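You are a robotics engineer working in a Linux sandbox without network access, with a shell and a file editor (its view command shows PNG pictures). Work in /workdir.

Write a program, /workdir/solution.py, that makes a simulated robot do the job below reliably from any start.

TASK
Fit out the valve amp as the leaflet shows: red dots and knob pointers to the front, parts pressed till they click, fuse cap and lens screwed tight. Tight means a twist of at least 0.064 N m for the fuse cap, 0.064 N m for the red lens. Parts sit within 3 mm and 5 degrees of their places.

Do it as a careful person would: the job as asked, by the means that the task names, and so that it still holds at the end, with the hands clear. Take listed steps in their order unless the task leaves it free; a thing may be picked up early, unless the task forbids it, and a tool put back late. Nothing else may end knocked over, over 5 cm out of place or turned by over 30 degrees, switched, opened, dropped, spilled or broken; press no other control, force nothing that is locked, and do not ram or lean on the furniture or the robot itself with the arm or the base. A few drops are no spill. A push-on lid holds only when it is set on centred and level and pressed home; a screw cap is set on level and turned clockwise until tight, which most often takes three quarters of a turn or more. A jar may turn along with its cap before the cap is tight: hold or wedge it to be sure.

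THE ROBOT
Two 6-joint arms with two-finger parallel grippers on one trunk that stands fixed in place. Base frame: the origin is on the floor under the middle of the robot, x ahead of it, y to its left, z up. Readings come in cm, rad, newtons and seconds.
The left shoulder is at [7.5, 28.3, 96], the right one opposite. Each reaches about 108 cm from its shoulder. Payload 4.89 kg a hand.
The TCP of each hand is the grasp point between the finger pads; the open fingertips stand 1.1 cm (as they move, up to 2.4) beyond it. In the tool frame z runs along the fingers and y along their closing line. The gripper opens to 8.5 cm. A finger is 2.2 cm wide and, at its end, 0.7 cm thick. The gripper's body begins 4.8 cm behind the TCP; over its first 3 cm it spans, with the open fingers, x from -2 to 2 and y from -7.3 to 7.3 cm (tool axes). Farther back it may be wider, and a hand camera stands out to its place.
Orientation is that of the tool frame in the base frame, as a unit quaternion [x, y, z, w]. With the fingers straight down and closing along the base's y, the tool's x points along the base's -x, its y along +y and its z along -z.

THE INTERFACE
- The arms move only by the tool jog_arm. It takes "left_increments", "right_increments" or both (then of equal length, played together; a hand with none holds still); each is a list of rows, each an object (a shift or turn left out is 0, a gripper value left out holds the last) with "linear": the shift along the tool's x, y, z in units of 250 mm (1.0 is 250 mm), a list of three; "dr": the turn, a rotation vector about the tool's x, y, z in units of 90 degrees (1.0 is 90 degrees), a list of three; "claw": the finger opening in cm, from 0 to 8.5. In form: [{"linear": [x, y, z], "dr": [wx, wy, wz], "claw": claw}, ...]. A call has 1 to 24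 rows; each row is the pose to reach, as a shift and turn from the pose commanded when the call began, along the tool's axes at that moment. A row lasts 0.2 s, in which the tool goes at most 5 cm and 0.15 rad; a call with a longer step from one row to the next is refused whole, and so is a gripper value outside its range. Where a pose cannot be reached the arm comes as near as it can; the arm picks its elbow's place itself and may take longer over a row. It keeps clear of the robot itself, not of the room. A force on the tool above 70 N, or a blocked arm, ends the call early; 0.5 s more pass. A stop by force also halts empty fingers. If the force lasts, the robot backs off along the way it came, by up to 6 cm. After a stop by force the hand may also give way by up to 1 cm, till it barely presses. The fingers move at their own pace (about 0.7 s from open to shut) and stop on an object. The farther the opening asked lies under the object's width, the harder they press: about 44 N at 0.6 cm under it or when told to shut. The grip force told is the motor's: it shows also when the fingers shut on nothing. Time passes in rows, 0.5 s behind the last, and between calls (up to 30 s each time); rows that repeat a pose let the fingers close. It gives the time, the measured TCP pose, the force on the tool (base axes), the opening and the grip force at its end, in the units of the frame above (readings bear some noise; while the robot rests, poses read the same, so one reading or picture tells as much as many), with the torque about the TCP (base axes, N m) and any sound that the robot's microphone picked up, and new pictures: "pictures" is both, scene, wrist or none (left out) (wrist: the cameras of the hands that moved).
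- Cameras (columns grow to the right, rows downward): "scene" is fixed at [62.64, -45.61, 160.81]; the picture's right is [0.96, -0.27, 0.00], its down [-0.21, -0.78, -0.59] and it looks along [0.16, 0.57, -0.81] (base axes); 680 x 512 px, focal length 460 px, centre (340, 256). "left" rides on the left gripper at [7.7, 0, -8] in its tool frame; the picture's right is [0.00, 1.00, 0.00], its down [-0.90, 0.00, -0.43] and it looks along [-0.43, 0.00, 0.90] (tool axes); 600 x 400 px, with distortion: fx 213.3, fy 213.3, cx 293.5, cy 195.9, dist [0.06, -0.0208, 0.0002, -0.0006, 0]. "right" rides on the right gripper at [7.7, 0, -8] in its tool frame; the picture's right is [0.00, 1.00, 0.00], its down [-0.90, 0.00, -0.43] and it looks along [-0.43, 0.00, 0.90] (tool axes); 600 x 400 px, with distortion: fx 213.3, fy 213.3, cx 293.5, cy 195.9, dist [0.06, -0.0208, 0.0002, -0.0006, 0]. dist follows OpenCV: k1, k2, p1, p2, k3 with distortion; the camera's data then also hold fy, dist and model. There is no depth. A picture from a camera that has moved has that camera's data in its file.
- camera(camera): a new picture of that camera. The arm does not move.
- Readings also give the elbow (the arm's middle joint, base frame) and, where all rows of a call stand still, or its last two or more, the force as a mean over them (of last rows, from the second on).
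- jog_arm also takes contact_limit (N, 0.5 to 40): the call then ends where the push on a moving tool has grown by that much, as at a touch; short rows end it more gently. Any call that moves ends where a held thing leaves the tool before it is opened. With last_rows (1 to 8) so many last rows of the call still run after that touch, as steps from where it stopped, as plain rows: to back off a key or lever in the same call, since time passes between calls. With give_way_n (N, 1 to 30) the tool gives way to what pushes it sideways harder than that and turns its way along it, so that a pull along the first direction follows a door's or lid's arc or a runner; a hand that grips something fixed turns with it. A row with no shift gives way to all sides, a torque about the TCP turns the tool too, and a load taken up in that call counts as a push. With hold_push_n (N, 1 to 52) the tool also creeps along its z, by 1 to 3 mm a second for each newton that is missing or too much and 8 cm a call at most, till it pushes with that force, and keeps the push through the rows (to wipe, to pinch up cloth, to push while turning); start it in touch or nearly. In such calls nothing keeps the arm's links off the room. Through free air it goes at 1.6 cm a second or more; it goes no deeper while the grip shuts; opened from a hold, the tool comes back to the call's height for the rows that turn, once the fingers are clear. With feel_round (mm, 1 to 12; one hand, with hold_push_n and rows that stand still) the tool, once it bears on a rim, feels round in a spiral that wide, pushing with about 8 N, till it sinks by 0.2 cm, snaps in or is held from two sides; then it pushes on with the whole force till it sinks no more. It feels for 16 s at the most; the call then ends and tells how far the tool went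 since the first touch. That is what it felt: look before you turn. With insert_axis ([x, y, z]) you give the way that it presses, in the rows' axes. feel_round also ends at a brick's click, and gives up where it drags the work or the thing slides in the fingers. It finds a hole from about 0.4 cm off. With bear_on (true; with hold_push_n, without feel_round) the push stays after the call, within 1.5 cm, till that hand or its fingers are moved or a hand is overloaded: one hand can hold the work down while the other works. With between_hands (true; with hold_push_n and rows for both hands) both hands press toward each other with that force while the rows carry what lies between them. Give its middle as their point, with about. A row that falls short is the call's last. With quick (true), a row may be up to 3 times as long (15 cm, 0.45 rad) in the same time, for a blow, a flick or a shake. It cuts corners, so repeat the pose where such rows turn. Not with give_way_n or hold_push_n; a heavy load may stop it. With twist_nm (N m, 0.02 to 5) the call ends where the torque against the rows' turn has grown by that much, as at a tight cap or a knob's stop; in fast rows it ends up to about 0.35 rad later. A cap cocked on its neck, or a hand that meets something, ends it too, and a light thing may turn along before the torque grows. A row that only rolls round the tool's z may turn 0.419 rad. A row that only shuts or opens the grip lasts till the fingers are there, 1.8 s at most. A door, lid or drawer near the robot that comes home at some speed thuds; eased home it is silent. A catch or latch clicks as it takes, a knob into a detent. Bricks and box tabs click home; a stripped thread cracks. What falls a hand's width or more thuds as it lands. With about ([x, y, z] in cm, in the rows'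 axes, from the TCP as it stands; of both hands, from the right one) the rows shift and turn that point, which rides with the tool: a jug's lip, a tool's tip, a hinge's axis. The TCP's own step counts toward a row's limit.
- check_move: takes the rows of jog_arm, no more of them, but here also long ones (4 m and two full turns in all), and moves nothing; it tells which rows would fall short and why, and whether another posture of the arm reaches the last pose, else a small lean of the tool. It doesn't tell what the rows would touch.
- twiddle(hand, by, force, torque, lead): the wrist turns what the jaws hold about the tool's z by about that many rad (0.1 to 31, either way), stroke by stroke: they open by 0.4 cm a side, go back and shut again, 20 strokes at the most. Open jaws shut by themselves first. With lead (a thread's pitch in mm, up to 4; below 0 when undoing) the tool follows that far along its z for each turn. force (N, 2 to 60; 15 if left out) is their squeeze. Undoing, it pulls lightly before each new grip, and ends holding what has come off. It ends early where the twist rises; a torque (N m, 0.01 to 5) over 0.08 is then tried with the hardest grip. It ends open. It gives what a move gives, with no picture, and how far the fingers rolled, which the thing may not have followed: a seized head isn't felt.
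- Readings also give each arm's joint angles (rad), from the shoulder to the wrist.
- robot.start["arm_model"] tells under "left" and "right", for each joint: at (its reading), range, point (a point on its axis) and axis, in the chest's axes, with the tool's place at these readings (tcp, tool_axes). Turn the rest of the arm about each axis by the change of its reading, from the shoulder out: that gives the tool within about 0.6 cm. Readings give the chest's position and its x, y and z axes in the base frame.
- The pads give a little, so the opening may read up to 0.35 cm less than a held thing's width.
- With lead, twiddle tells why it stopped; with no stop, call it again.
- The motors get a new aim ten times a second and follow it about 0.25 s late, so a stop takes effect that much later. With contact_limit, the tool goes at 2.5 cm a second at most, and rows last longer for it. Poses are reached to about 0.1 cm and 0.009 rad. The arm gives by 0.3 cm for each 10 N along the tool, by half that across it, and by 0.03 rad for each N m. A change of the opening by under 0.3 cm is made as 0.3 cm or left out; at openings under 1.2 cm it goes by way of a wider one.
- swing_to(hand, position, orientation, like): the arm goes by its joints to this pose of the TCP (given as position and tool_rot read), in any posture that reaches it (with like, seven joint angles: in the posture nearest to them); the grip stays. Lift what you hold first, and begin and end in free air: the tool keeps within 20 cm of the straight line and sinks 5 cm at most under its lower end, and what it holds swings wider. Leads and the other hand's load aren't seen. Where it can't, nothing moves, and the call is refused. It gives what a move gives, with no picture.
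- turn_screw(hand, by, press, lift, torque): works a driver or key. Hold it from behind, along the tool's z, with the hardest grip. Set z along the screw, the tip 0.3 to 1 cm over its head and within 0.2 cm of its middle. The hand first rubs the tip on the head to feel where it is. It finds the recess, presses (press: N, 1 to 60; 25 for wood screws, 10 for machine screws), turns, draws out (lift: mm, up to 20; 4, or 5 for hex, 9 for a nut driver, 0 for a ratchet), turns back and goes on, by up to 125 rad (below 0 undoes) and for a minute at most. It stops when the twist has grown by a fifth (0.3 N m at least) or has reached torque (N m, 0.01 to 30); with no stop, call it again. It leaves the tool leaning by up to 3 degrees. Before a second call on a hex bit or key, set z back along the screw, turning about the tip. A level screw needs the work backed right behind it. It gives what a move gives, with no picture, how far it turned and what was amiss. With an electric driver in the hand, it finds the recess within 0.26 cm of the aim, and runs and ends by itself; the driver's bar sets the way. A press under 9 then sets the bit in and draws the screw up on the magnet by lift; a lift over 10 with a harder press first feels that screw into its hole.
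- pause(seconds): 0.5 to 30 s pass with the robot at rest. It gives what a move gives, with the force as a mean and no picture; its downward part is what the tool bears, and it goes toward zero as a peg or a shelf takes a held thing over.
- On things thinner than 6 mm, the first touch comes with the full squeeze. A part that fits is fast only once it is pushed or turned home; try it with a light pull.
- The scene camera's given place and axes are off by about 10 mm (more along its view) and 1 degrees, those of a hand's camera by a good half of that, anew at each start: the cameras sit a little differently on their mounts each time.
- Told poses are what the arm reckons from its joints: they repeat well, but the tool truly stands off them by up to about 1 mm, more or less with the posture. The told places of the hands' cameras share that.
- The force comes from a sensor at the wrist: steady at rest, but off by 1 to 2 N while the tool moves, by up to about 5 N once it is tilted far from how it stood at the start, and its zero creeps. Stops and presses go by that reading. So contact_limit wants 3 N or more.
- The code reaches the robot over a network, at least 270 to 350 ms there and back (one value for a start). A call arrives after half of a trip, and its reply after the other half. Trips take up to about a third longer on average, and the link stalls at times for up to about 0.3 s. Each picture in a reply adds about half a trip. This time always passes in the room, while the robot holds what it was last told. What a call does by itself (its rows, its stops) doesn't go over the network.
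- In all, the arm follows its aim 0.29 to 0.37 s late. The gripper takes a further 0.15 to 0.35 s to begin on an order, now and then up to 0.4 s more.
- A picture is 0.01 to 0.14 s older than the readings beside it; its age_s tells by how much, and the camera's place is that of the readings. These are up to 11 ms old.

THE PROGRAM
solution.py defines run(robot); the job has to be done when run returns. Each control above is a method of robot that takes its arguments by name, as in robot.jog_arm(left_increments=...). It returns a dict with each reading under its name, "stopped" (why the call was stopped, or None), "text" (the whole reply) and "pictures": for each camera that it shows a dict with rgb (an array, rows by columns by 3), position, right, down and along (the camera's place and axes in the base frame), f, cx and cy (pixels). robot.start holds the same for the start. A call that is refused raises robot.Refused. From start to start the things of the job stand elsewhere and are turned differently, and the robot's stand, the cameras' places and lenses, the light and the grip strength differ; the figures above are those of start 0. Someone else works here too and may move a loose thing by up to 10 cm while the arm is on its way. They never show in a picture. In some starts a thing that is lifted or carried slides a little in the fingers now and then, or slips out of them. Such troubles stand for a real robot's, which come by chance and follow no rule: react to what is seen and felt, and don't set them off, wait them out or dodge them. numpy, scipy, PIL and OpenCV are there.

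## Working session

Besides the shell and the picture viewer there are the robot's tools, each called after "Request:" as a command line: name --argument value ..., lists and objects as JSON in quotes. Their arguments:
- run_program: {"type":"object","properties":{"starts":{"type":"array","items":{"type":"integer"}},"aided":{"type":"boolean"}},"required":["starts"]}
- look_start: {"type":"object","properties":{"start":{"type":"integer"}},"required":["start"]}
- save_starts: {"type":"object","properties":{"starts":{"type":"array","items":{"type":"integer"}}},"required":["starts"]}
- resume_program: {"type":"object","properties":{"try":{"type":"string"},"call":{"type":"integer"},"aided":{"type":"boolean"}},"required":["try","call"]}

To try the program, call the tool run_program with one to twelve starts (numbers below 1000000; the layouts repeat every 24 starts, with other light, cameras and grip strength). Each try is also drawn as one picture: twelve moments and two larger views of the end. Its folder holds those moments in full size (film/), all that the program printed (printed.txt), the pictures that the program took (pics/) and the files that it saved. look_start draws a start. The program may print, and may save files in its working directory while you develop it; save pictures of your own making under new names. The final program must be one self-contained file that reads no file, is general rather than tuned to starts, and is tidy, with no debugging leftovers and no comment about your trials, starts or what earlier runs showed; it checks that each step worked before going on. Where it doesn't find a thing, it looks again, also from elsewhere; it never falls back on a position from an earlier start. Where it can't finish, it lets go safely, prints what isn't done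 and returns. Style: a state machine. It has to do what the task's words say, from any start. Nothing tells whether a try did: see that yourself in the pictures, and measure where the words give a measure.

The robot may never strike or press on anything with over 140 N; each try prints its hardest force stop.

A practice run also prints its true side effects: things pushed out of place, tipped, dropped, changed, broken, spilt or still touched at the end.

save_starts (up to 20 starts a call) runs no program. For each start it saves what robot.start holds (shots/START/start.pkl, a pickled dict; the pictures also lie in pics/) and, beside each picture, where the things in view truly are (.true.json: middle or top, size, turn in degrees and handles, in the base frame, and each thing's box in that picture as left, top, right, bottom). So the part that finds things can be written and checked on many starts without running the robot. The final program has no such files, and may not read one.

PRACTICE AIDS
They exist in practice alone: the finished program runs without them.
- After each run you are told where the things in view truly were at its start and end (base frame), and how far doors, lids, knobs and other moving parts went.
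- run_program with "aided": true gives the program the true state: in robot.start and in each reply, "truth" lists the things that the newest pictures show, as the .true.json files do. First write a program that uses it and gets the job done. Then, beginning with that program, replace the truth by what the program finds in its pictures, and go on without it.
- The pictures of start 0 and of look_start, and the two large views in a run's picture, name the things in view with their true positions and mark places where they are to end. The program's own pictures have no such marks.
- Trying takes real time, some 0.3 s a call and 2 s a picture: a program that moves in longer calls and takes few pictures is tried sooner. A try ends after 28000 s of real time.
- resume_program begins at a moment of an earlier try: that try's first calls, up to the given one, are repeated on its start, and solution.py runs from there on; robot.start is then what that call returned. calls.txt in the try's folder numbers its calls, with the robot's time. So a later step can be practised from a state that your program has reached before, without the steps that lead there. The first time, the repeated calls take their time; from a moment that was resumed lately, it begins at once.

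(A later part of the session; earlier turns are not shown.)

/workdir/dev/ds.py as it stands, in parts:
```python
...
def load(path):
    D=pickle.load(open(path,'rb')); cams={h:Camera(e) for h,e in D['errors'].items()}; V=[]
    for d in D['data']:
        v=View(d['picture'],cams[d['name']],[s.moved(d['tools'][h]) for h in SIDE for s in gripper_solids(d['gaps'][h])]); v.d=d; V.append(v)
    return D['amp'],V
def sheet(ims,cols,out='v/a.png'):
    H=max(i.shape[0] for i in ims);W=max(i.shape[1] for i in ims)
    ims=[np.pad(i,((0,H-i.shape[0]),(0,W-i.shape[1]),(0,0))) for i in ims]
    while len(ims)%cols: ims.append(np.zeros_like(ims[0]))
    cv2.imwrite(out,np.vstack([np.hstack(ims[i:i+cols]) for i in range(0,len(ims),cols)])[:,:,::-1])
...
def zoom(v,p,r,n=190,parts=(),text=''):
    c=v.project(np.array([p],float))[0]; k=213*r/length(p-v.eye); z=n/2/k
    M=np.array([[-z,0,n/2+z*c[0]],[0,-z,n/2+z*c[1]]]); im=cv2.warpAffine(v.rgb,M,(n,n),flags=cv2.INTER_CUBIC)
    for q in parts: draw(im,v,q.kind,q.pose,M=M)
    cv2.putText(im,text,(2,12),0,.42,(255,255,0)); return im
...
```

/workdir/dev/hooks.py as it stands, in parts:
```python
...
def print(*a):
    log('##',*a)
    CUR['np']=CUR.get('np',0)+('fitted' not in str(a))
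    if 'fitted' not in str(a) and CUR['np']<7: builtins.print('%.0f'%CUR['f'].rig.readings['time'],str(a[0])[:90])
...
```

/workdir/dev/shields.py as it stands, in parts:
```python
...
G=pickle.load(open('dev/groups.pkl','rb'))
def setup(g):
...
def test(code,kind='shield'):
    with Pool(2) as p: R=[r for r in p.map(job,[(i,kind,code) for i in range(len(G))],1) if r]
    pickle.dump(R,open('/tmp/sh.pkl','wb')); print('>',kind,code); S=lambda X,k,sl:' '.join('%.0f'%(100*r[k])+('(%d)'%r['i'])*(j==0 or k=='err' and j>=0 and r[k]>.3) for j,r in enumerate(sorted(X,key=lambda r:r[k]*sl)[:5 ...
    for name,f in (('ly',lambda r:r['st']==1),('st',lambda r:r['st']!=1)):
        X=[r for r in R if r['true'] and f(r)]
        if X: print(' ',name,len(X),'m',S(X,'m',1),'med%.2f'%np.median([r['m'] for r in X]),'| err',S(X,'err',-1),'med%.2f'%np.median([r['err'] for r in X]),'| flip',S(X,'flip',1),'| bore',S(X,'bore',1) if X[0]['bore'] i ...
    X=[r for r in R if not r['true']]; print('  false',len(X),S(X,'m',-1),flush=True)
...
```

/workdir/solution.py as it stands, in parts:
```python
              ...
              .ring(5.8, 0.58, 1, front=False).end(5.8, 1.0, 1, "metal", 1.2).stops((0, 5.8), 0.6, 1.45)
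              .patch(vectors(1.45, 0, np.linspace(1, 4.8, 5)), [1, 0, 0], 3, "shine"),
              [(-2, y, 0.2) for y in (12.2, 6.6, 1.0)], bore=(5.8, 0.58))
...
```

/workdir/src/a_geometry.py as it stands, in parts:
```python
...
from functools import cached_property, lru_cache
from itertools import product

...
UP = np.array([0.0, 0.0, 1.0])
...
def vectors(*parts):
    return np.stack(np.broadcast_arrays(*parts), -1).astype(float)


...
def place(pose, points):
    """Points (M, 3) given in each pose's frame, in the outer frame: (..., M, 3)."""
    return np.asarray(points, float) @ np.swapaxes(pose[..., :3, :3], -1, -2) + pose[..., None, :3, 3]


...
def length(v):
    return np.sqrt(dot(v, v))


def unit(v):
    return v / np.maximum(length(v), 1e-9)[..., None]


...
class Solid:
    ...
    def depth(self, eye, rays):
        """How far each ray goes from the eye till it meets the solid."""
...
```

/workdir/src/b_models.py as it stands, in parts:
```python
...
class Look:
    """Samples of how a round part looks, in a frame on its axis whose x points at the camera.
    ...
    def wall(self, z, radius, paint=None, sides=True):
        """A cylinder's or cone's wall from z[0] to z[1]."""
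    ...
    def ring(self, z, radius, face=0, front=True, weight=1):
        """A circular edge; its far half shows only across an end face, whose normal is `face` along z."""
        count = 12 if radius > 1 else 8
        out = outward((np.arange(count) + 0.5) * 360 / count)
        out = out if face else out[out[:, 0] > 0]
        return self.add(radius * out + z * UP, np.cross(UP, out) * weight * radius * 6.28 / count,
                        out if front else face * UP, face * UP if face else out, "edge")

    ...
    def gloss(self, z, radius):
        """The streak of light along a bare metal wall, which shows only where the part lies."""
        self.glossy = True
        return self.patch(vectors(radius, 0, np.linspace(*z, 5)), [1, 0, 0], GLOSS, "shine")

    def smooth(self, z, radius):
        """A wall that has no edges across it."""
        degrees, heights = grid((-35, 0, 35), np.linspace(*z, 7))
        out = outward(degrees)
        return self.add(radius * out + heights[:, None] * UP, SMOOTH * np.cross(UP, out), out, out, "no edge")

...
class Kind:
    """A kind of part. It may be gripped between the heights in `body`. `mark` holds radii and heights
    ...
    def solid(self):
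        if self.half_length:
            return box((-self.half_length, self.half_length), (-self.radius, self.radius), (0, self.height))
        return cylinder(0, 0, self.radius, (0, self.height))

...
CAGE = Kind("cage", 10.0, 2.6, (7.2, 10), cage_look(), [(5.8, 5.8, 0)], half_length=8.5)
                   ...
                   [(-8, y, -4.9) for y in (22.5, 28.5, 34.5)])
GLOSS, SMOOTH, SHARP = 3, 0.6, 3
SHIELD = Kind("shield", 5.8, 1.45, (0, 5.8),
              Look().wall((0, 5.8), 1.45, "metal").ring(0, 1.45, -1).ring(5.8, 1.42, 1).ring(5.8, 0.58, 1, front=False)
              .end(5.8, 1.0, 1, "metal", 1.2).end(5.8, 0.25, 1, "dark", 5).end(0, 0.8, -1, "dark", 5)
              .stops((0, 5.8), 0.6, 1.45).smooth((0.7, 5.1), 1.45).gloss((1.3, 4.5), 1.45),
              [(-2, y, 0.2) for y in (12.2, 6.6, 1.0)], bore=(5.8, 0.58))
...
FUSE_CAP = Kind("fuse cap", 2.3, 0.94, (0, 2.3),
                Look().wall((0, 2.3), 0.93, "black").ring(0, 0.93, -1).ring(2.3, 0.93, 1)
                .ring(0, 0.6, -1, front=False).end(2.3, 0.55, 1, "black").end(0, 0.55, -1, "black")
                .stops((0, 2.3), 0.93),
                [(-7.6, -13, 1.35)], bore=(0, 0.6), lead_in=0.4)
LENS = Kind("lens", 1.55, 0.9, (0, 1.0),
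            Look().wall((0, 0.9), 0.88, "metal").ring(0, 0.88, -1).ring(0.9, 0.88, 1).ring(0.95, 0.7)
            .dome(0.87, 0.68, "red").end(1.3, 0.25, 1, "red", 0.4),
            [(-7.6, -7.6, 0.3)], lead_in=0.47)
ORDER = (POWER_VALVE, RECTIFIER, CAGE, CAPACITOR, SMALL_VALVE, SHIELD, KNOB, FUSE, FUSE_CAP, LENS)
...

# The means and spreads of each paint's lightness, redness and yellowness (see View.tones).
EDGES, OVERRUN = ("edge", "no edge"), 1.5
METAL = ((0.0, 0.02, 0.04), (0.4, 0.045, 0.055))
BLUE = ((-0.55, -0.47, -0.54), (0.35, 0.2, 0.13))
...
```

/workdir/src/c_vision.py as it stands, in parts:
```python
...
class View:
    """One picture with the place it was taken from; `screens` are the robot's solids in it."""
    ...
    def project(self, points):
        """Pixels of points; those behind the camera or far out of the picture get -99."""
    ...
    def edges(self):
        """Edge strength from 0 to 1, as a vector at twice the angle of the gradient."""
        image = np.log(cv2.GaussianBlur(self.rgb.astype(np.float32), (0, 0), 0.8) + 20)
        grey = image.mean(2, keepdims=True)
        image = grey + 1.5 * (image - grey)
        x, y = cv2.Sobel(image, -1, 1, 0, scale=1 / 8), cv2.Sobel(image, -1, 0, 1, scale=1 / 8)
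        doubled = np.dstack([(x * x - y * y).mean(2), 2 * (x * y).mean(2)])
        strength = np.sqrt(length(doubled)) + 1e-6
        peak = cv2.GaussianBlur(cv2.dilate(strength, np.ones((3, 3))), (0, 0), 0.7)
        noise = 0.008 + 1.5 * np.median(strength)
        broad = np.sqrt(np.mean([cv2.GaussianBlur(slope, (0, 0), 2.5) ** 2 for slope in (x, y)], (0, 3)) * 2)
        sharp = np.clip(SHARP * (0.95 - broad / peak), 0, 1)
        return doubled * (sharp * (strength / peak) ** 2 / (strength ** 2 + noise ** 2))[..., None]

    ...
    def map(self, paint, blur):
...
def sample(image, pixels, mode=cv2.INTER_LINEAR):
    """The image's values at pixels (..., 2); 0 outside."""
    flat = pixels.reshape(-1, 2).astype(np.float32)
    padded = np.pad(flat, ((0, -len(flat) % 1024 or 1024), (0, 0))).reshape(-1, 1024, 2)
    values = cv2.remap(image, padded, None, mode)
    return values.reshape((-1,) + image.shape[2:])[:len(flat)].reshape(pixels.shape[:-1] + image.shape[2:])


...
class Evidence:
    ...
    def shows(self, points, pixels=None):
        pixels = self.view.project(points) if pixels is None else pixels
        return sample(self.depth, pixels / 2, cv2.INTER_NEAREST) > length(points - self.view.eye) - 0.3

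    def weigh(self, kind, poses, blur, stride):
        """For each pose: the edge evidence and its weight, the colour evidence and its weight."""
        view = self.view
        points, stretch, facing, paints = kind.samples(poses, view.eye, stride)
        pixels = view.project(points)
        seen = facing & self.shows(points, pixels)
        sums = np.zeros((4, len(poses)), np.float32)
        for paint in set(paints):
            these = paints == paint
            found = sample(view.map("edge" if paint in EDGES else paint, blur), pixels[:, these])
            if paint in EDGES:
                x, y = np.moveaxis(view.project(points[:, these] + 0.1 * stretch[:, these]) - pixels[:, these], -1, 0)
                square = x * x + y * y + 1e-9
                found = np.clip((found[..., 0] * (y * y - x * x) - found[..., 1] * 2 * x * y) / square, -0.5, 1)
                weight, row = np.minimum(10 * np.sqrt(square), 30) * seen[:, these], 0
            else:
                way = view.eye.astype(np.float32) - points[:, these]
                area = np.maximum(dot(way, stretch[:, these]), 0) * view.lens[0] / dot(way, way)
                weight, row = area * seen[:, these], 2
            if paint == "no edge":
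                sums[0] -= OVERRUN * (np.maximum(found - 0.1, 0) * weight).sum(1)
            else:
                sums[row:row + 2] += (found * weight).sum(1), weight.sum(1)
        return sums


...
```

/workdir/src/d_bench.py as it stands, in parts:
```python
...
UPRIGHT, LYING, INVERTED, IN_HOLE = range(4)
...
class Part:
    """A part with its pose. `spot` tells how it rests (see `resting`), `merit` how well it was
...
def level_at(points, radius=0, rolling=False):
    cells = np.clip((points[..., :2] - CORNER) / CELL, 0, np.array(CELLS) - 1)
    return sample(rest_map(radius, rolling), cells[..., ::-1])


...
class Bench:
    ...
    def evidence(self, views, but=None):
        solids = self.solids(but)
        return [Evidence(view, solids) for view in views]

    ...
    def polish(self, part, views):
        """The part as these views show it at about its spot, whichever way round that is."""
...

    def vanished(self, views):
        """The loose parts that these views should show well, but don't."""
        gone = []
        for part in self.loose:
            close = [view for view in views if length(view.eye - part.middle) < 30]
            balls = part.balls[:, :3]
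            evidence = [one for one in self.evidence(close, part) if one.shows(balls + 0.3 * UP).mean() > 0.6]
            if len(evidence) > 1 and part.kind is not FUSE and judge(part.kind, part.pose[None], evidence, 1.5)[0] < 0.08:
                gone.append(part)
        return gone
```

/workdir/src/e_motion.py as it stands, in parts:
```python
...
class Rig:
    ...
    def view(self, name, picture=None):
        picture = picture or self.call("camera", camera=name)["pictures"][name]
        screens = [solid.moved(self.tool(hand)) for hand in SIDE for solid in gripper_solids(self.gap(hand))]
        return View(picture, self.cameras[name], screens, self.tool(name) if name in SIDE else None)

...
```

```bash
cd /workdir && sed -n 260,520p src/g_fitter.py; cat dev/hooks.py; cat dev/ds.py; cat dev/det.py; cat dev/groups.py
```

```text
            if abs(rig.readings[hand + "_finger_gap"] - plan.width) < 0.3 + 0.04 * plan.width:
                return self.lift
            rig.grip(hand, opening)
        rig.slide(hand, tool @ shift(z=-BACK_OFF))
        raise Setback(f"missed the {part.kind.name}" if short < 0.35 else f"touched something at the {part.kind.name}")

    def lift(self):
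        rig, hand, part = self.rig, self.hand, self.part
        rise = self.bench.rise(part, part)
        self.bench.loose.remove(part)
        rig.held[hand] = replace(part, pose=inverse(self.plan.grasp))
        self.as_gripped = rig.held[hand].pose, rig.view(hand)
        rig.slide(hand, shift(z=rise) @ rig.tool(hand), 0.8)
        self.check_hold()
        return self.carry

    def check_hold(self):
        if self.rig.readings[self.hand + "_finger_gap"] < self.plan.width - 0.3 - 0.04 * self.plan.width:
            raise Setback(f"the {self.held.kind.name} has slipped out")

    def above_target(self):
        """The tool's pose that holds the part over its target."""
        target = self.plan.target
        return shift(z=self.bench.rise(target)) @ target.pose @ inverse(self.rig.held[self.hand].pose)

    def carry(self):
        self.rig.travel(self.hand, self.above_target())
        self.check_hold()
        return self.line_up

    def line_up(self):
        """See how the part sits in the fingers and where the amp is, and correct for both."""
        rig, hand, target = self.rig, self.hand, self.plan.target
        view = rig.still_view(hand)
        self.follow_slip(view)
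        if target.spot is None and target.kind.mark:
            self.follow_mark(view)
        dots, pixels = match_dots(view, self.bench.amp, self.bench.solids() + [self.held.solid], 1.2)
        if len(dots) >= 3:
            amp = adjust(self.bench.amp, [(view, dots, pixels)])
            if length(place(amp, dots) - place(self.bench.amp, dots)).mean() > 0.15:
                target.pose, self.bench.amp = amp @ inverse(self.bench.amp) @ target.pose, amp
        tool = target.pose @ inverse(rig.held[hand].pose)
        strain = self.planner.strain(hand, self.plan.width + 0.5, tool[None], self.bench.rise(target),
                                     self.bench.obstacles(), -0.1)
        if np.isinf(strain[0]):
            raise Setback(f"the {target.kind.name} does not sit right in the fingers")
        rig.slide(hand, self.above_target())
        rig.settle(hand, self.above_target())
        return self.enter

    def follow_slip(self, view):
        held = self.rig.held[self.hand]
        pose = None if held.kind in (FUSE, FUSE_CAP) else find_slip(held.kind, *self.as_gripped, view)
        if pose is not None:
            print(f"the {held.kind.name} has slid in the fingers")
            held.pose = pose

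    def follow_mark(self, view):
        """Measure where the held part's mark points."""
        held = self.held
        degrees, clarity = find_mark(held.kind, shift(*centre_line(view, held)) @ held.pose, [Evidence(view, [])])
        if clarity < CLEAR_MARK or abs(degrees) > 20:
            raise Setback(f"the mark on the {held.kind.name} does not show at its place")
        self.rig.held[self.hand].pose = self.rig.held[self.hand].pose @ turn("z", degrees)

    def height_over_target(self):
        return self.held.pose[2, 3] - self.plan.target.pose[2, 3]

    def felt_at(self, height):
        """The part is felt to be this high over its target: it has slid in the fingers by the difference."""
        pose = shift(z=height - self.height_over_target()) @ self.held.pose
        self.rig.held[self.hand].pose = inverse(self.rig.tool(self.hand)) @ pose

    def enter(self):
        """Lower the part onto its target, feeling for the way in where it catches."""
        rig, hand, target = self.rig, self.hand, self.plan.target
        kind, to_seat = target.kind, target.spot is None
        flat = not to_seat and target.stance != IN_HOLE
        near_enough = kind.lead_in if to_seat else 1.0 if flat else 0.55
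        rig.clicked = False
        if not rig.lower(hand, self.height_over_target() + 1.8)["stopped"]:
            raise Setback(f"the {kind.name} meets nothing at its place")
        self.check_hold()
        if to_seat and self.height_over_target() > 0.3:
            rig.press(hand, 7, self.height_over_target())
        if self.height_over_target() < -0.25:
            self.felt_at(0)
        elif self.height_over_target() > near_enough and not rig.clicked and not flat:
            if kind is not SHIELD and self.height_over_target() < 2.2 and rig.is_hemmed_in(hand):
                self.felt_at(near_enough / 2)
            elif rig.feel_round(hand):
                rig.lower(hand, self.height_over_target() + 0.5)
        if self.height_over_target() > near_enough and not rig.clicked:
            raise Setback(f"the {kind.name} catches on something")
        if not to_seat:
            return self.set_down
        return self.start_thread if kind in SCREWED else self.release if kind is FUSE else self.square_up

    def square_up(self):
        """Turn the part, where it stands in its seat, till its mark is straight to the front."""
        rig, hand = self.rig, self.hand
        for _ in range(3 if self.held.kind.mark and not rig.clicked else 0):
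            self.follow_mark(rig.still_view(hand))
            askew = wrap(heading(axis_of(self.plan.target.pose, "x")) - heading(axis_of(self.held.pose, "x")))
            if abs(askew) < 1.2:
                break
            axis = shift(*origin(self.held.pose))
            rig.slide(hand, axis @ turn("z", askew) @ inverse(axis) @ rig.tool(hand))
        return self.press_home

    def set_down(self):
        self.part = replace(self.plan.target, merit=PLAIN, misses=0)
        self.let_go()
        self.bench.loose.append(self.part)
        return self.choose

    def let_go(self):
        rig, hand = self.rig, self.hand
        rig.grip(hand, self.planner.opening(self.plan.width, rig.tool(hand)))
        rig.held[hand] = None
        rig.slide(hand, rig.tool(hand) @ shift(z=-BACK_OFF), 0.8)

    def press_home(self):
        """Press the part till it clicks."""
        self.rig.press(self.hand, 55, self.height_over_target() + 0.4)
        return self.release if self.rig.clicked else self.press_on_top

    def press_on_top(self):
        """The fingers slide on the part before it clicks: press on its top with their tips."""
        rig, hand, seat = self.rig, self.hand, self.seat
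        held, holding = rig.held[hand], rig.tool(hand)
        opening = self.planner.opening(self.plan.width, holding)
        self.let_go()
        tips = pose_of(holding[:3, :3], origin(seat.pose) + (seat.kind.height + 2) * UP) @ shift(z=0.2 - fingertip(0))
        back = rig.tool(hand)
        rig.slide(hand, shift(z=max(tips[2, 3] - back[2, 3], 0) + 1) @ back)
        rig.slide(hand, tips)
        rig.grip(hand, 0)
        if rig.lower(hand, 3)["stopped"]:
            rig.press(hand, 58, 1)
        rig.slide(hand, tips)
        if rig.clicked:
            return self.count_fitted
        rig.grip(hand, opening)
        rig.slide(hand, back)
        rig.slide(hand, holding, 0.5, contact_limit=7)
        rig.grip(hand, max(self.plan.width - 0.8, 0))
        rig.held[hand] = replace(held, pose=inverse(rig.tool(hand)) @ seat.pose)
        raise Setback(f"the {seat.kind.name} does not click home")

    def start_thread(self):
        """Find out how far the hand can roll about the part, among its neighbours."""
        centre = self.rig.tool(self.hand)
        self.strokes = Strokes(centre, *self.planner.free_rolls(self.hand, centre, self.plan.width + 0.9))
        if self.strokes.last - self.strokes.first < 15:
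            raise Setback(f"no room to turn the {self.held.kind.name}")
        return self.screw

    def screw(self):
        """Turn the part clockwise by a stroke, and take a new grip."""
        rig, hand, strokes = self.rig, self.hand, self.strokes
        start = strokes.roll(rig.tool(hand))
        stopped = rig.slide(hand, strokes.at(strokes.last), twist_nm=0.06)["stopped"]
        strokes.follow(start, rig.tool(hand), rig.force(hand))
        self.regrip(strokes.first)
        if strokes.turned > 6 * 360:
            raise Setback(f"the {self.held.kind.name} does not get tight")
        return self.tighten if stopped else self.screw

    def regrip(self, roll):
        rig, hand = self.rig, self.hand
        rig.grip(hand, self.plan.width + 0.9)
        rig.slide(hand, self.strokes.at(roll))
        rig.grip(hand, self.plan.width - 0.8)
        self.check_hold()

    def tighten(self):
        """Turn on, little by little, till the part bears the twist that makes it tight."""
        rig, hand, strokes = self.rig, self.hand, self.strokes
        rig.grip(hand, self.plan.width + 0.9)
        zero, twists = np.mean([rig.twist(hand) for _ in range(4)]), [0, 0]
        rig.grip(hand, self.plan.width - 0.8)
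        while len(twists) < 12 and np.mean(twists[-3:]) < 2 * TIGHT:
            rig.jog(hand, rig.tool(hand) @ turn("z", [0.5, 1, 1.5]))
            twists.append(rig.twist(hand) - zero)
        if np.mean(twists[-4:]) < 1.2 * TIGHT:
            strokes.turned += 15
            return self.screw
        return self.release if strokes.turned > 240 else self.unscrew

    def unscrew(self):
        """The part got tight too early, so it sits cocked: turn it back off its thread."""
        strokes = self.strokes
        for _ in range(int((strokes.turned + 120) / (strokes.last - strokes.first)) + 1):
            self.regrip(strokes.last)
            self.rig.slide(self.hand, strokes.at(strokes.first))
        raise Setback(f"the {self.held.kind.name} sat cocked on its thread")

    def release(self):
        self.let_go()
        return self.count_fitted

    def count_fitted(self):
        kind, seat = self.jobs.pop(0)
        print(f"{kind.name} fitted")
        self.bench.fitted.append(Part(kind, inverse(self.bench.amp) @ self.bench.seat(kind, seat).pose))
        self.setbacks = self.moves = self.planner.boldness = 0
        return self.choose

    # ------------------------------------------------------------ states: setbacks and the end

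    def recover(self):
        """After a setback: put aside what is held, or look for what was dropped, and start the part anew."""
        rig, hand = self.rig, self.hand
        if self.bench.amp is None or any(self.bench.amp is wrong for wrong in self.wrong_amps):
            return self.find_amp
        if not (hand and rig.held[hand]):
            return self.choose
        held = self.held
        rig.slide(hand, shift(z=self.bench.rise(held)) @ rig.tool(hand), 0.8)
        try:
            self.check_hold()
        except Setback:
            rig.held[hand] = None
            return self.lose(held)
        self.follow_slip(rig.still_view(hand))
        plan = self.planner.put_aside(hand, rig.held[hand], self.plan.width)
        if np.isinf(plan.cost):
            raise Setback(f"no place to put down the {held.kind.name}")
        self.plan = plan
        return self.carry

    def give_up(self):
        print("not done:", ", ".join(kind.name for kind, _ in self.jobs))
        self.jobs = []
        if self.hand and self.rig.held[self.hand]:
            with suppress(Setback):
                self.rig.lower(self.hand, self.held.middle[2] - PLATE_HEIGHT - TABLE)
                self.let_go()
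        return self.finish

    def finish(self):
        for hand in sorted(SIDE, key=lambda hand: hand != self.hand) if self.bench.amp is not None else ():
            with suppress(Setback):
                self.rig.park(hand)


def run(robot):
    Fitter(robot).run()


# ======== dev hooks
import pickle,time,traceback,builtins
LOG=open('log.txt','w'); CUR={}; SHOTS=[]; np.set_printoptions(precision=2,suppress=True,linewidth=200)
def log(*a): builtins.print('%4.0f'%CUR['f'].rig.readings['time'] if CUR else '',*a,file=LOG,flush=True)
def print(*a):
    log('##',*a)
    CUR['np']=CUR.get('np',0)+('fitted' not in str(a))
    if 'fitted' not in str(a) and CUR['np']<7: builtins.print('%.0f'%CUR['f'].rig.readings['time'],str(a[0])[:90])
NAMES={'power valve':'black power valve','rectifier':'brown rectifier valve','capacitor':'can capacitor','small valve':'small valve','shield':'valve shield','knob':'cream knob','fuse':'mains fuse','fuse cap':'fuse cap','lens':'red lens','cage':'valve guard'}
def terr(p):
    T=[t for t in CUR.get('truth') or [] if t['name']==NAMES[p.kind.name]]
    if not T: return ''
    t=min(T,key=lambda t:length(p.middle-t['centre'])); s='ERR%s tilt%s'%(p.middle-t['centre'],t['tilt'])
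    return s+(' yaw%.1f'%wrap(heading(axis_of(p.pose,'x'))-t['yaw']+90) if p.kind.mark and t['tilt']<20 else '')
def desc(p): return '%s %s m%.2f %s'%(p.kind.name,p.spot.round(1) if p.spot is not None else 'seat',p.merit,terr(p))
def patch(cls,name,after):
    f=getattr(cls,name)
    def g(self,*a,**k):
        r=f(self,*a,**k); after(self,r,*a,**k); return r
    g.__name__=name; setattr(cls,name,g)
def _call(rig,r,control,**k):
    if r.get('truth'): CUR['truth']=r['truth']
    h=k.get('camera') or ('left' if 'left_increments' in k else 'right')
    if control=='camera':
        pic=dict(r['pictures'][h]); pic['rgb']=cv2.imencode('.jpg',pic['rgb'],[1,93])[1]; f=CUR['f']
        SHOTS.append(dict(name=h,picture=pic,truth=r.get('truth'),tools={x:rig.tool(x) for x in SIDE},gaps={x:rig.gap(x) for x in SIDE},time=rig.readings['time'],state=CUR.get('state'),amp=f.bench.amp,
            held=rig.held.get(h) and (rig.held[h].kind.name,rig.held[h].pose),part=f.part and (f.part.kind.name,f.part.pose,f.part.spot),
            loose=[(p.kind.name,p.pose,p.spot) for p in f.bench.loose],fitted=[(p.kind.name,p.pose) for p in f.bench.fitted]))
    elif r['stopped'] or r.get('heard') not in (None,'snap') or 'hold_push_n' in k:
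        f=CUR['f']; o={x:y for x,y in k.items() if 'incr' not in x and x!='insert_axis'}
        log('   call',*o.values(),'F',rig.force(h),'M%.3f'%r[h+'_moment'][2],'gap',r[h+'_finger_gap'],'over%.2f'%f.height_over_target() if rig.held[h] else '',r.get('heard') or '',str(r['stopped']).split(': ')[-1][:28],*[l[-22:] for l in r['text'].split('\n') if 'first touch' in l])
patch(Rig,'call',_call)
patch(Fitter,'examine',lambda f,r,h,p:log('  exam',h[0],len(r),desc(p)))
patch(Fitter,'read_mark',lambda f,r,h,p,v:log('  mark',len(v),terr(p)))
_fm=find_mark
def find_mark(*a):
    r=_fm(*a); CUR['mark']=r; return r
patch(Fitter,'follow_mark',lambda f,r,v:log('  held mark',np.array(CUR.get('mark',0)),terr(f.held)))
patch(Fitter,'follow_slip',lambda f,r,v:(f.plan.target.spot is None and f.held.kind.mark) or log('  held',terr(f.held)))
patch(Fitter,'felt_at',lambda f,r,h:log('  FELT',h,terr(f.held)))
patch(Rig,'twist',lambda g,r,h:CUR.setdefault('tw',[]).append('%.3f'%r))
patch(Fitter,'tighten',lambda f,r:log('  tighten',*CUR.pop('tw'),r.__name__,'turned%.0f'%f.strokes.turned,terr(f.held)))
patch(Fitter,'start_thread',lambda f,r:log('  rolls',f.strokes.first,f.strokes.last))
patch(Strokes,'follow',lambda s,r,a,T,F:log('   stroke %.0f'%s.turned,F,(origin(T)-origin(s.centre)).round(2)))
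patch(Fitter,'take_stock',lambda f,r:log('  stock',*['%s%.2f'%(p.kind.name[:3],p.merit) for p in f.bench.loose]))
patch(Fitter,'survey',lambda f,r:log('  amp',origin(f.bench.amp),heading(axis_of(f.bench.amp,'x')).round(2),f.planner.hands,bool(f.bench.leaflet)))
def _plan(f,r):
    if r==f.pick: P=f.plan; log('  plan %.1f'%P.cost,P.hand,'tilt%.0f lean%.0f'%(angle(axis_of(P.grasp,'z'),-UP),angle(axis_of(f.part.pose@P.grasp,'z'),-UP)),'tip%.1f'%place(P.grasp,[(0,0,fingertip(P.width))])[0,2],'w',P.width,'->',P.target.spot)
patch(Fitter,'inspect',_plan)
patch(Rig,'nudge',lambda g,r,h,w:CUR.setdefault('n',[]).append('%.0f@%.2f'%(g.force(h)[2] if abs(w[2])>.09 else length(g.force(h)[:2]),CUR['f'].height_over_target() if g.held[h] else g.tool(h)[2,3])))
patch(Rig,'press',lambda g,r,h,*a:log('   press',*CUR.pop('n',[]),'click' if g.clicked else ''))
patch(Rig,'is_hemmed_in',lambda g,r,h,*a:log('   hemmed',*CUR.pop('n',[]),r))
for n in 'find_amp survey look_around take_stock choose inspect pick lift carry line_up enter square_up set_down press_home press_on_top screw release recover'.split():
    def mk(n,f):
        def g(self): CUR['state']=n; return f(self)
        g.__name__=n; return g
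    setattr(Fitter,n,mk(n,getattr(Fitter,n)))
def run(robot):
    f=CUR['f']=Fitter(robot); globals().get('setup',lambda f:0)(f)
    try: f.run()
    except Exception: builtins.print(traceback.format_exc()[-700:]); log(traceback.format_exc())
    builtins.print('END notes',CUR.get('np',0),'fitted',len(f.bench.fitted),'t',f.rig.readings['time'],'cpu%.0f'%time.process_time())
    pickle.dump(dict(data=SHOTS,amp=f.bench.amp,errors={h:c.error for h,c in f.rig.cameras.items()},greys={h:c.grey for h,c in f.rig.cameras.items()},leaflet=f.bench.leaflet and (f.bench.leaflet.pose,f.bench.leaflet.half)),open('shots.pkl','wb'))
import glob,pickle,sys,time,re
for f in sorted(glob.glob('/workdir/src/[a-g]*.py')): exec(compile(open(f).read(),f,'exec'))
def load(path):
    D=pickle.load(open(path,'rb')); cams={h:Camera(e) for h,e in D['errors'].items()}; V=[]
    for d in D['data']:
        v=View(d['picture'],cams[d['name']],[s.moved(d['tools'][h]) for h in SIDE for s in gripper_solids(d['gaps'][h])]); v.d=d; V.append(v)
    return D['amp'],V
def sheet(ims,cols,out='v/a.png'):
    H=max(i.shape[0] for i in ims);W=max(i.shape[1] for i in ims)
    ims=[np.pad(i,((0,H-i.shape[0]),(0,W-i.shape[1]),(0,0))) for i in ims]
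    while len(ims)%cols: ims.append(np.zeros_like(ims[0]))
    cv2.imwrite(out,np.vstack([np.hstack(ims[i:i+cols]) for i in range(0,len(ims),cols)])[:,:,::-1])
SETS=[f'/workdir/runs/012_start{s}/survey.pkl' for s in (25,7,8,10,12,13,14,40,41,18,20,22)]
def oldview(n,R='runs/005_start0/'):
    d=pickle.load(open(R+n+'.pkl','rb')); c=pickle.load(open('dev/cal0.pkl','rb'))[0]['L' if d['hand']=='left' else 'R']
    v=View(d,Camera(c)); v.d=d; return v
def rect(v,T,w,z0,z1,res=.025,r=0):
    a=axis_of(T,'z'); F=aimed(origin(T),a,v.eye-origin(T))
    U,Z=np.meshgrid(np.arange(-w,w,res),np.arange(z1,z0,-res))
    X=np.sqrt(np.maximum(r*r-U*U,0))
    return sample(v.rgb,v.project(place(F,vectors(X,U,Z).reshape(-1,3)).reshape(U.shape+(3,))),cv2.INTER_CUBIC)
def ticks(im,w,z0,z1,res=.025):
    im=np.ascontiguousarray((255*(im/255.)**.7).astype(np.uint8))
    for z in np.arange(np.ceil(z0),z1,.5):
        r=int(round((z1-z)/res)); im[r:r+1,:6]=(255,255,0); im[r:r+1,::10]=(255,255,0)
        if z%1==0: cv2.putText(im,str(int(z)),(7,r+4),0,.35,(255,255,0))
    for a in np.arange(-2,2.1,.5):
        c=int(round((a+w)/res)); 
        if 0<=c<im.shape[1]: im[::10,c]=(0,255,255)
    return im
KINDS={'black power valve':POWER_VALVE,'brown rectifier valve':RECTIFIER,'can capacitor':CAPACITOR,'small valve':SMALL_VALVE,'valve shield':SHIELD,'cream knob':KNOB,'mains fuse':FUSE,'fuse cap':FUSE_CAP,'red lens':LENS}
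def statics(amp): return [s.moved(amp) for s in AMP_SOLIDS+TRAY_SOLIDS]
def loadg(f):
    amp,V=load(f)
    for h in SIDE:
        W=[v for v in V[:19] if v.d['name']==h]; W[0].camera.grey=tray_grey(W,amp,statics(amp))
    return amp,V
def truths(V):
    T={}
    for v in V:
        for t in v.d['truth'] or []: T.setdefault((t['name'],tuple(t['centre'])),t)
    return list(T.values())
def draw(im,v,kind,pose,col=(0,255,0),M=None):
    p,s,f,pa=kind.samples(pose[None],v.eye); e=(pa=='edge')&f[0]
    a=v.project(p[0,e]-.3*s[0,e]); b=v.project(p[0,e]+.3*s[0,e])
    if M is not None: a=a@M[:,:2].T+M[:,2]; b=b@M[:,:2].T+M[:,2]
    for x,y in zip(a,b): cv2.line(im,tuple((x*8).astype(int)),tuple((y*8).astype(int)),col,1,cv2.LINE_AA,3)
def zoom(v,p,r,n=190,parts=(),text=''):
    c=v.project(np.array([p],float))[0]; k=213*r/length(p-v.eye); z=n/2/k
    M=np.array([[-z,0,n/2+z*c[0]],[0,-z,n/2+z*c[1]]]); im=cv2.warpAffine(v.rgb,M,(n,n),flags=cv2.INTER_CUBIC)
    for q in parts: draw(im,v,q.kind,q.pose,M=M)
    cv2.putText(im,text,(2,12),0,.42,(255,255,0)); return im
KINDS['cage']=KINDS['valve guard']=CAGE
def scene(f):
    amp,V=loadg(f); l,o=pickle.load(open('/workdir/dev/gt.pkl','rb'))[f]; b=Bench(); b.amp=amp; b.leaflet=Solid(*l)
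    b.loose=[Part(KINDS[n],P,spot_of(KINDS[n],inverse(amp)@P,t),m) for n,P,m,t,c in o if m>.25]
    for p,x in zip(b.loose,[x for x in o if x[2]>.25]): p.true=x[4]
    return b,V

def spot_of(kind,P,t):
    c=place(P,[kind.height/2*UP])[0]; st=LYING if t>20 else IN_HOLE if any(length(c[:2]-h[:2])<.6 for h in np.reshape(kind.holes,(-1,3))) else UPRIGHT
    s=np.array([c[0],c[1],heading(axis_of(P,'z' if t>20 else 'x')),st,0,0]); Q=resting(kind,[s])[0]
    s[4]=c[2]-place(Q,[kind.height/2*UP])[0,2]; s[5]=angle(axis_of(P,'z'),UP)-angle(axis_of(Q,'z'),UP); return s
KN={k.name:k for k in ORDER}; TN={v:k for k,v in KINDS.items()}
def loadrun(d):
    D=pickle.load(open(f'/workdir/runs/{d}/shots.pkl','rb')); cams={h:Camera(e,D['greys'][h]) for h,e in D['errors'].items()}; V=[]
    for x in D['data']:
        p=dict(x['picture']); p['rgb']=cv2.imdecode(p['rgb'],1)
        v=View(p,cams[x['name']],[s.moved(x['tools'][h]) for h in SIDE for s in gripper_solids(x['gaps'][h])],x['tools'].get(x['name'])); v.d=x; V.append(v)
    return D,V
def heldof(v):
    n,P=v.d['held']; return Part(KN[n],v.d['tools'][v.d['name']]@P)
def tnear(v,p):
    T=[t for t in v.d['truth'] or [] if t['name']==TN[p.kind]]
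    return min(T,key=lambda t:length(p.middle-t['centre'])) if T else None
exec(open('dev/ds.py').read())
from multiprocessing import Pool
exec(sys.argv[2] if len(sys.argv)>2 else '')
KS=[KN[k.replace('_',' ')] for k in sys.argv[1].split(',')]
def data(f):
    if f.endswith('pkl'):
        g,V=scene(f); S=[v for v in V if 'target' not in v.d]; S=S[:3]+S[3:][::2]+S[4:][::6]
        return g,S,[(p.kind,p.middle) for p in g.loose]
    D,V=loadrun(f); g=Bench(); g.amp=D['amp']; g.leaflet=Solid(*D['leaflet'])
    v=[v for v in V if v.d['state']=='inspect'][0]; g.loose=[Part(KN[n],P,s) for n,P,s in v.d['loose']]
    S=[w for w in V if w.d['state'] in('survey','find_amp') and w.d['time']<v.d['time'] and w.d['name']!='scene'][:16]
    T={(t['name'],tuple(t['centre'])) for w in S for t in w.d['truth'] or [] if t['name'] in KINDS}
    T=[(KINDS[n],np.array(c)) for n,c in T]; T+=[(p.kind,p.middle) for p in g.loose if p.kind in(FUSE_CAP,LENS,CAGE)]
    return g,S,T
def job(f):
    g,S,T=data(f); b=Bench(); b.amp=g.amp; b.leaflet=g.leaflet; rows={}
    for kind in PLAINEST_FIRST:
        if kind in KS:
            out=[]
            for p in b.search(kind,S):
                if not any(p.overlaps(q) for q in out+b.loose): out.append(p)
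            ok=[min([length(p.middle-c) for k,c in T if k is kind],default=9)<1 for p in out]
            bad=[p for p,o in zip(out,ok) if not o]
            rows[kind.name]='%s%.0f/%.0f'%('MISS'*int(sum(ok)<len(kind.seats)),100*min([p.merit for p,o in zip(out,ok) if o],default=0),100*max([p.merit for p in bad],default=0))
            if bad and bad[0].merit>min([p.merit for p,o in zip(out,ok) if o],default=0)-.02: rows[kind.name]+='@%.0f,%.0f'%tuple(bad[0].spot[:2])
        b.loose+=[p for p in g.loose if p.kind is kind and min([length(p.middle-c) for k,c in T if k is kind],default=9)<1]
    return rows
F=SETS+['017_start0','017_start12','018_start22']+[os.path.basename(d) for d in sorted(glob.glob('runs/0[2-9]*')) if os.environ.get('MORE') and os.path.exists(d+'/shots.pkl')] if (os:=__import__('os')) else 0
with Pool(2) as p: R=p.map(job,F,1)
for k in KS: print('%-11s'%k.name,*[r[k.name] for r in R])
# close-view groups of loose parts with truth -> /tmp/groups.pkl
exec(open('dev/ds.py').read())
import os
G=[]
for d in sorted(glob.glob('runs/0[12]*')):
    if not os.path.exists(d+'/shots.pkl') or d[5:8]<'015': continue
    D=pickle.load(open(d+'/shots.pkl','rb')); X=[x for x in D['data']]; cur=[]; groups=[]
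    if not D['leaflet']: continue
    for x in X:
        if x['state'] in('inspect','take_stock') and (not cur or (x['time']-cur[-1]['time']<7.5 and len(cur)<3)): cur.append(x)
        else:
            if cur: groups.append(cur)
            cur=[x] if x['state'] in('inspect','take_stock') else []
    seen={}
    for g in groups:
        if len(g)<2: continue
        T={tuple(t['centre']):t for x in g for t in x['truth'] or [] if t['name'] in KINDS}
        def off(t): return np.mean([angle(np.array(t['centre'])-x['picture']['position'],place(x['tools'][x['name']]@turn('y',-20),[(0,0,1)])[0]-origin(x['tools'][x['name']])) for x in g])
        if not T: continue
        t=min(T.values(),key=off); key=(t['name'],tuple(np.round(t['centre'],0))) if off(t)<15 else ('none',tuple(np.round(np.mean([x['picture']['position'] for x in g],0)/10)))
        seen[key]=seen.get(key,0)+1
        if seen[key]<=2: G.append(dict(run=d[5:],views=g,D={k:D[k] for k in('amp','errors','greys','leaflet')},t=t if off(t)<15 else None,T=list(T.values())))
pickle.dump(G,open('dev/groups.pkl','wb'))
from collections import Counter
print(Counter((g['t']['name'],round(g['t']['tilt']/90)) if g['t'] else None for g in G)); print(G[0]['T'][0])
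```

```bash
cd /workdir && python - <<'E'
s=open('dev/shields.py').read()
s=s.replace("*(j==0 or k=='err' and j>=0 and r[k]>.3)","*int(j==0 or k=='err' and r[k]>.3)")
open('dev/shields.py','w').write(s)
E
time python dev/shields.py "SHARP=99;mk(1,0)" "SHARP=3;mk(2,1)" "SHARP=2;mk(3,2)" "SHARP=3;SMOOTH=0.01;mk(2,1)" "SHARP=3;GLOSS=0.01;mk(2,1)"
```

```text
> shield SHARP=99;mk(1,0)
  ly 56 m 20(133) 23 24 24 26 med0.35 | err 50(205) 48(219) 22 21 17 med0.09 | flip -7(133) -2 -1 -1 -1 | bore -71(133) -25 -8 1 9
  st 9 m 24(220) 24 27 29 29 med0.29 | err 13(225) 11 11 9 8 med0.08 | flip 3(220) 23 23 26 26 | bore 11(220) 147 152 157 159
  false 25 26(136) 24 23 20 20
> shield SHARP=3;mk(2,1)
  ly 56 m 22(219) 23 29 29 29 med0.36 | err 46(205) 27 21 19 17 med0.09 | flip 1(66) 1 1 1 2 | bore 0(118) 8 10 12 12
  st 9 m 26(220) 27 29 31 31 med0.31 | err 18(220) 11 9 8 8 med0.08 | flip 8(220) 22 22 24 24 | bore 11(220) 150 152 158 159
  false 25 26(136) 23 22 22 19
> shield SHARP=2;mk(3,2)
  ly 56 m 22(219) 28 29 29 30 med0.37 | err 29(219) 20 19 16 16 med0.08 | flip -3(120) 2 2 3 4 | bore 4(118) 8 12 16 16
  st 9 m 29(220) 29 30 32 32 med0.32 | err 18(220) 11 10 10 8 med0.08 | flip 13(220) 20 20 21 22 | bore 12(220) 150 151 160 160
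  false 25 26(136) 25 23 21 19
> shield SHARP=3;SMOOTH=0.01;mk(2,1)
  ly 56 m 22(133) 23 23 28 30 med0.36 | err 46(205) 32(219) 22 19 17 med0.08 | flip -2(120) -1 -1 1 2 | bore 4(118) 9 12 12 16
  st 9 m 27(220) 28 30 31 32 med0.32 | err 17(220) 10 9 8 8 med0.08 | flip 7(220) 22 22 23 24 | bore 4(220) 149 151 158 159
  false 25 26(136) 23 22 22 22
> shield SHARP=3;GLOSS=0.01;mk(2,1)
  ly 56 m 17(219) 17 28 28 28 med0.35 | err 42(205) 31(219) 16 16 16 med0.08 | flip -1(120) 0 1 2 2 | bore 5(108) 5 13 14 17
  st 9 m 26(220) 27 29 31 31 med0.31 | err 13(220) 10 9 8 8 med0.08 | flip 8(220) 22 22 24 24 | bore 6(220) 151 153 158 159
  false 25 27(40) 24 21 18 18
real	3m40.859s
user	6m22.269s
sys	0m5.766s
```

```bash
cd /workdir && cat > dev/shields2.py <<'E'
exec(open('dev/shields.py').read().split("if __name__")[0])
code=sys.argv[1]; exec(code); test(code)
R=pickle.load(open('/tmp/sh.pkl','rb'))
sel=sorted([r for r in R if not r['true']],key=lambda r:-r['m'])[:5]+sorted([r for r in R if r['true']],key=lambda r:r['m'])[:3]
ims=[]
for r in sel:
    b,V,p=setup(G[r['i']]); q=Part(SHIELD,r['pose'])
    print(r['i'],G[r['i']]['run'],r['true'],round(r['m'],2),r['spot'].round(1))
    for v in (V*2)[:3]: ims.append(zoom(v,q.middle,5,200,[q] if v is V[0] else [],'%d %s %.2f'%(r['i'],r['true'],r['m'])))
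sheet(ims,6)
E
python dev/shields2.py "SHARP=2;mk(3,2)"
```

```text
> shield SHARP=2;mk(3,2)
  ly 56 m 21(219) 22 29 29 30 med0.36 | err 49(205) 32(219) 20 19 15 med0.08 | flip -1(120) 0 2 2 3 | bore -15(108) 1 8 12 15
  st 9 m 29(220) 29 30 32 33 med0.33 | err 17(220) 11 9 8 7 med0.07 | flip 13(220) 20 20 21 22 | bore 9(220) 149 151 159 162
  false 25 26(136) 22 20 20 20
136 018_start22 False 0.26 [ 2.320e+01 -1.400e+01  1.736e+02  1.000e+00 -1.000e-01  1.200e+00]
255 020_start5 False 0.22 [ 2.110e+01 -3.700e+00  6.286e+02  1.000e+00 -0.000e+00  3.000e-01]
40 016_start12 False 0.2 [ 1.040e+01  1.600e+00  6.311e+02  1.000e+00 -1.000e-01 -4.900e+00]
256 020_start5 False 0.2 [-1.000e+01 -2.840e+01  4.496e+02  1.000e+00 -1.000e-01  1.700e+00]
88 017_start12 False 0.2 [ 2.640e+01 -9.100e+00  1.797e+02  1.000e+00 -1.000e-01  9.000e-01]
219 020_start22 True 0.21 [ -8.  -26.4 435.1   1.    0.    0.8]
205 020_start22 True 0.22 [ -8.  -26.4  76.1   1.   -0.    0.7]
220 020_start22 True 0.29 [ -0.5 -36.1 186.1   2.   -0.    0. ]
```

View /workdir/v/a.png

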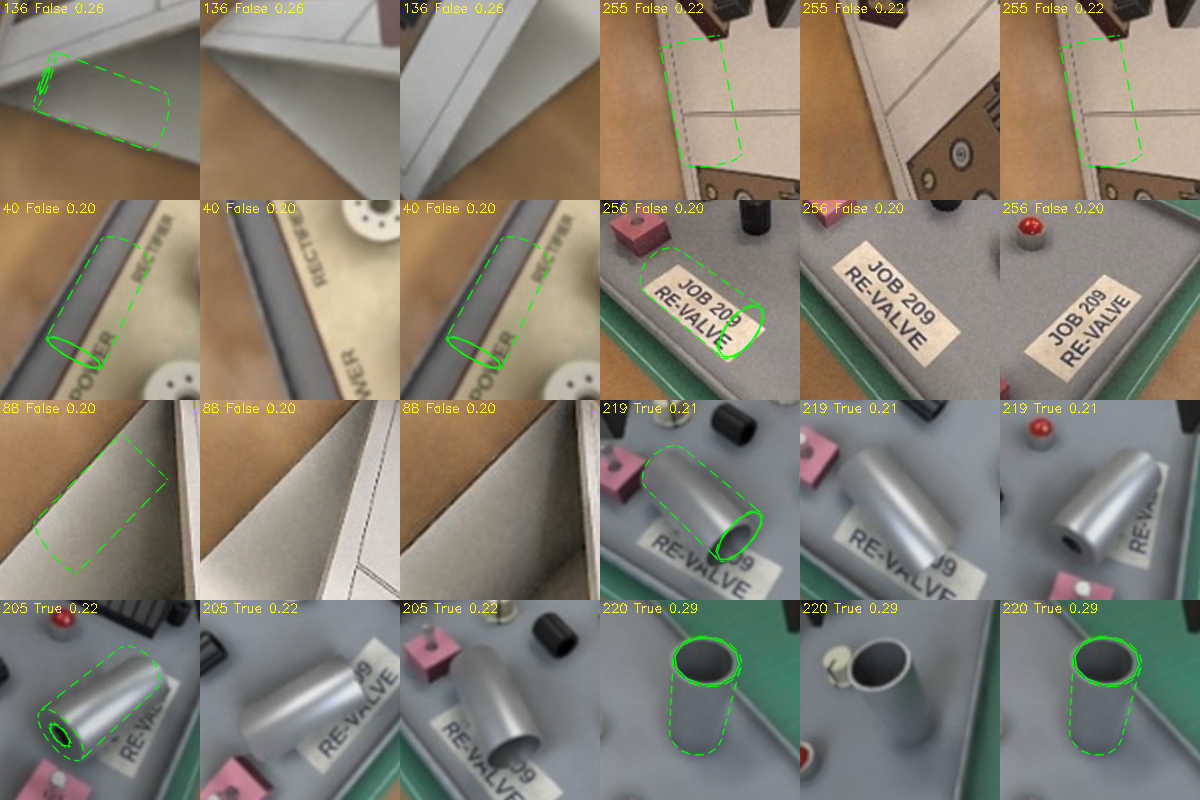

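```bash
cd /workdir && python - <<'E'
s=open('src/b_models.py').read()
s=s.replace('''GLOSS, SMOOTH, SHARP = 3, 0.6, 3
SHIELD = Kind("shield", 5.8, 1.45, (0, 5.8),
              Look().wall((0, 5.8), 1.45, "metal").ring(0, 1.45, -1).ring(5.8, 1.42, 1).ring(5.8, 0.58, 1, front=False)
''','''SHIELD = Kind("shield", 5.8, 1.45, (0, 5.8),
              Look().wall((0, 5.8), 1.45, "metal").ring(0, 1.45, -1).ring(5.8, 1.42, 1)
              .ring(5.8, 0.58, 1, front=False, weight=3).ring(0, 1.33, -1, front=False, weight=2)
''').replace("[1, 0, 0], GLOSS,","[1, 0, 0], 3,").replace("SMOOTH * np.cross","0.6 * np.cross")
s=s.replace('''# The means and spreads of each paint's lightness, redness and yellowness (see View.tones).
EDGES, OVERRUN = ("edge", "no edge"), 1.5
''','''EDGES = ("edge", "no edge")

# The means and spreads of each paint's lightness, redness and yellowness (see View.tones).
''')
open('src/b_models.py','w').write(s)
s=open('src/c_vision.py').read()
s=s.replace("np.clip(SHARP * (0.95","np.clip(2 * (0.95").replace("OVERRUN * (np","1.5 * (np")
open('src/c_vision.py','w').write(s)
s=open('src/d_bench.py').read()
s=s.replace('''    def vanished(self, views):''','''    def flatness(self, part, evidence):
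        """How well the views agree, up to 1, that there is only a flat pattern where the part should hide the ground."""
        steps = np.arange(-1, 1, 1 / 40) * (part.kind.height / 2 + 3)
        ground = vectors(*np.meshgrid(part.spot[0] + steps, part.spot[1] + steps), 0)
        ground = place(self.amp, ground + level_at(ground)[..., None] * UP)
        patterns = []
        for one in sorted(evidence, key=lambda one: length(one.view.eye - part.middle))[:5]:
            tones = sample(one.view.tones, one.view.project(ground))
            rays = unit(ground - one.view.eye).reshape(-1, 3).astype(np.float32)
            hidden = np.isfinite(part.solid.depth(one.view.eye, rays)).reshape(ground.shape[:2])
            patterns.append((cv2.GaussianBlur(tones, (0, 0), 1) - cv2.GaussianBlur(tones, (0, 0), 4),
                             cv2.dilate(hidden.astype(np.uint8), np.ones((5, 5))) > 0,
                             cv2.erode(one.shows(ground).astype(np.uint8), np.ones((7, 7))) > 0))
        alike = total = 1e-6
        for (first, hidden, seen), (second, also_hidden, also_seen) in combinations(patterns, 2):
            these = (hidden | also_hidden) & seen & also_seen
            alike += (first[these] * second[these]).sum()
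            total += np.sqrt((first[these] ** 2).sum() * (second[these] ** 2).sum()) + 0.3
        return alike / (total + 1)

    def vanished(self, views):''')
open('src/d_bench.py','w').write(s)
s=open('src/a_geometry.py').read()
s=s.replace("from itertools import product","from itertools import combinations, product")
open('src/a_geometry.py','w').write(s)
E
cat > dev/flat.py <<'E'
exec(open('dev/shields.py').read().split("def job")[0])
def job(i):
    g=G[i]; b,V,p=setup(g)
    if not p or p.kind in (CAGE,) or p.stance==IN_HOLE: return None
    T=[t for t in g['T'] if t['name']==TN[p.kind] and length(p.middle-t['centre'])<1.5]
    if not T and p.kind in (FUSE_CAP,LENS): T=[1]
    q=b.polish(p,V); ev=b.evidence(V,p)
    return p.kind.name,bool(T),q.merit,b.flatness(q,ev),i
with Pool(2) as p: R=[r for r in p.map(job,range(len(G)),1) if r]
for k in ORDER:
    for t in (1,0):
        X=[r for r in R if r[0]==k.name and r[1]==t]
        if X and t: print(k.name,len(X),'flat max',*['%.2f(%d m%.2f)'%(r[3],r[4],r[2]) for r in sorted(X,key=lambda r:-r[3])[:3]],'med%.2f'%np.median([r[3] for r in X]),'| merit min',*['%.2f'%r[2] for r in sorted(X,key=lambda r:r[2])[:4]],'med%.2f'%np.median([r[2] for r in X]))
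        elif X: print('   false',*['%.0f/%.0f'%(100*r[2],100*r[3]) for r in sorted(X,key=lambda r:-r[2])[:16]])
E
time python dev/flat.py
```

```text
rectifier 1 flat max 0.55(15 m0.18) med0.55 | merit min 0.18 med0.18
capacitor 26 flat max 0.53(185 m0.38) 0.51(176 m0.38) 0.40(212 m0.29) med0.07 | merit min 0.17 0.20 0.25 0.27 med0.29
   false 14/79
shield 65 flat max 0.66(193 m0.37) 0.54(66 m0.35) 0.44(197 m0.38) med0.23 | merit min 0.23 0.28 0.29 0.29 med0.35
   false 27/87 24/20 23/6 21/73 21/91 20/90 19/91 19/4 18/23 17/25 17/28 17/93 16/24 14/63 13/91 12/0
knob 10 flat max 0.16(69 m0.43) 0.12(70 m0.38) 0.12(135 m0.42) med0.09 | merit min 0.37 0.38 0.39 0.40 med0.40
fuse cap 40 flat max 0.90(73 m-0.07) 0.89(147 m-0.20) 0.84(78 m0.22) med0.46 | merit min -0.23 -0.21 -0.20 -0.16 med0.07
lens 1 flat max 0.00(17 m0.38) med0.00 | merit min 0.38 med0.38
real	1m13.390s
user	1m54.567s
sys	0m2.724s
```

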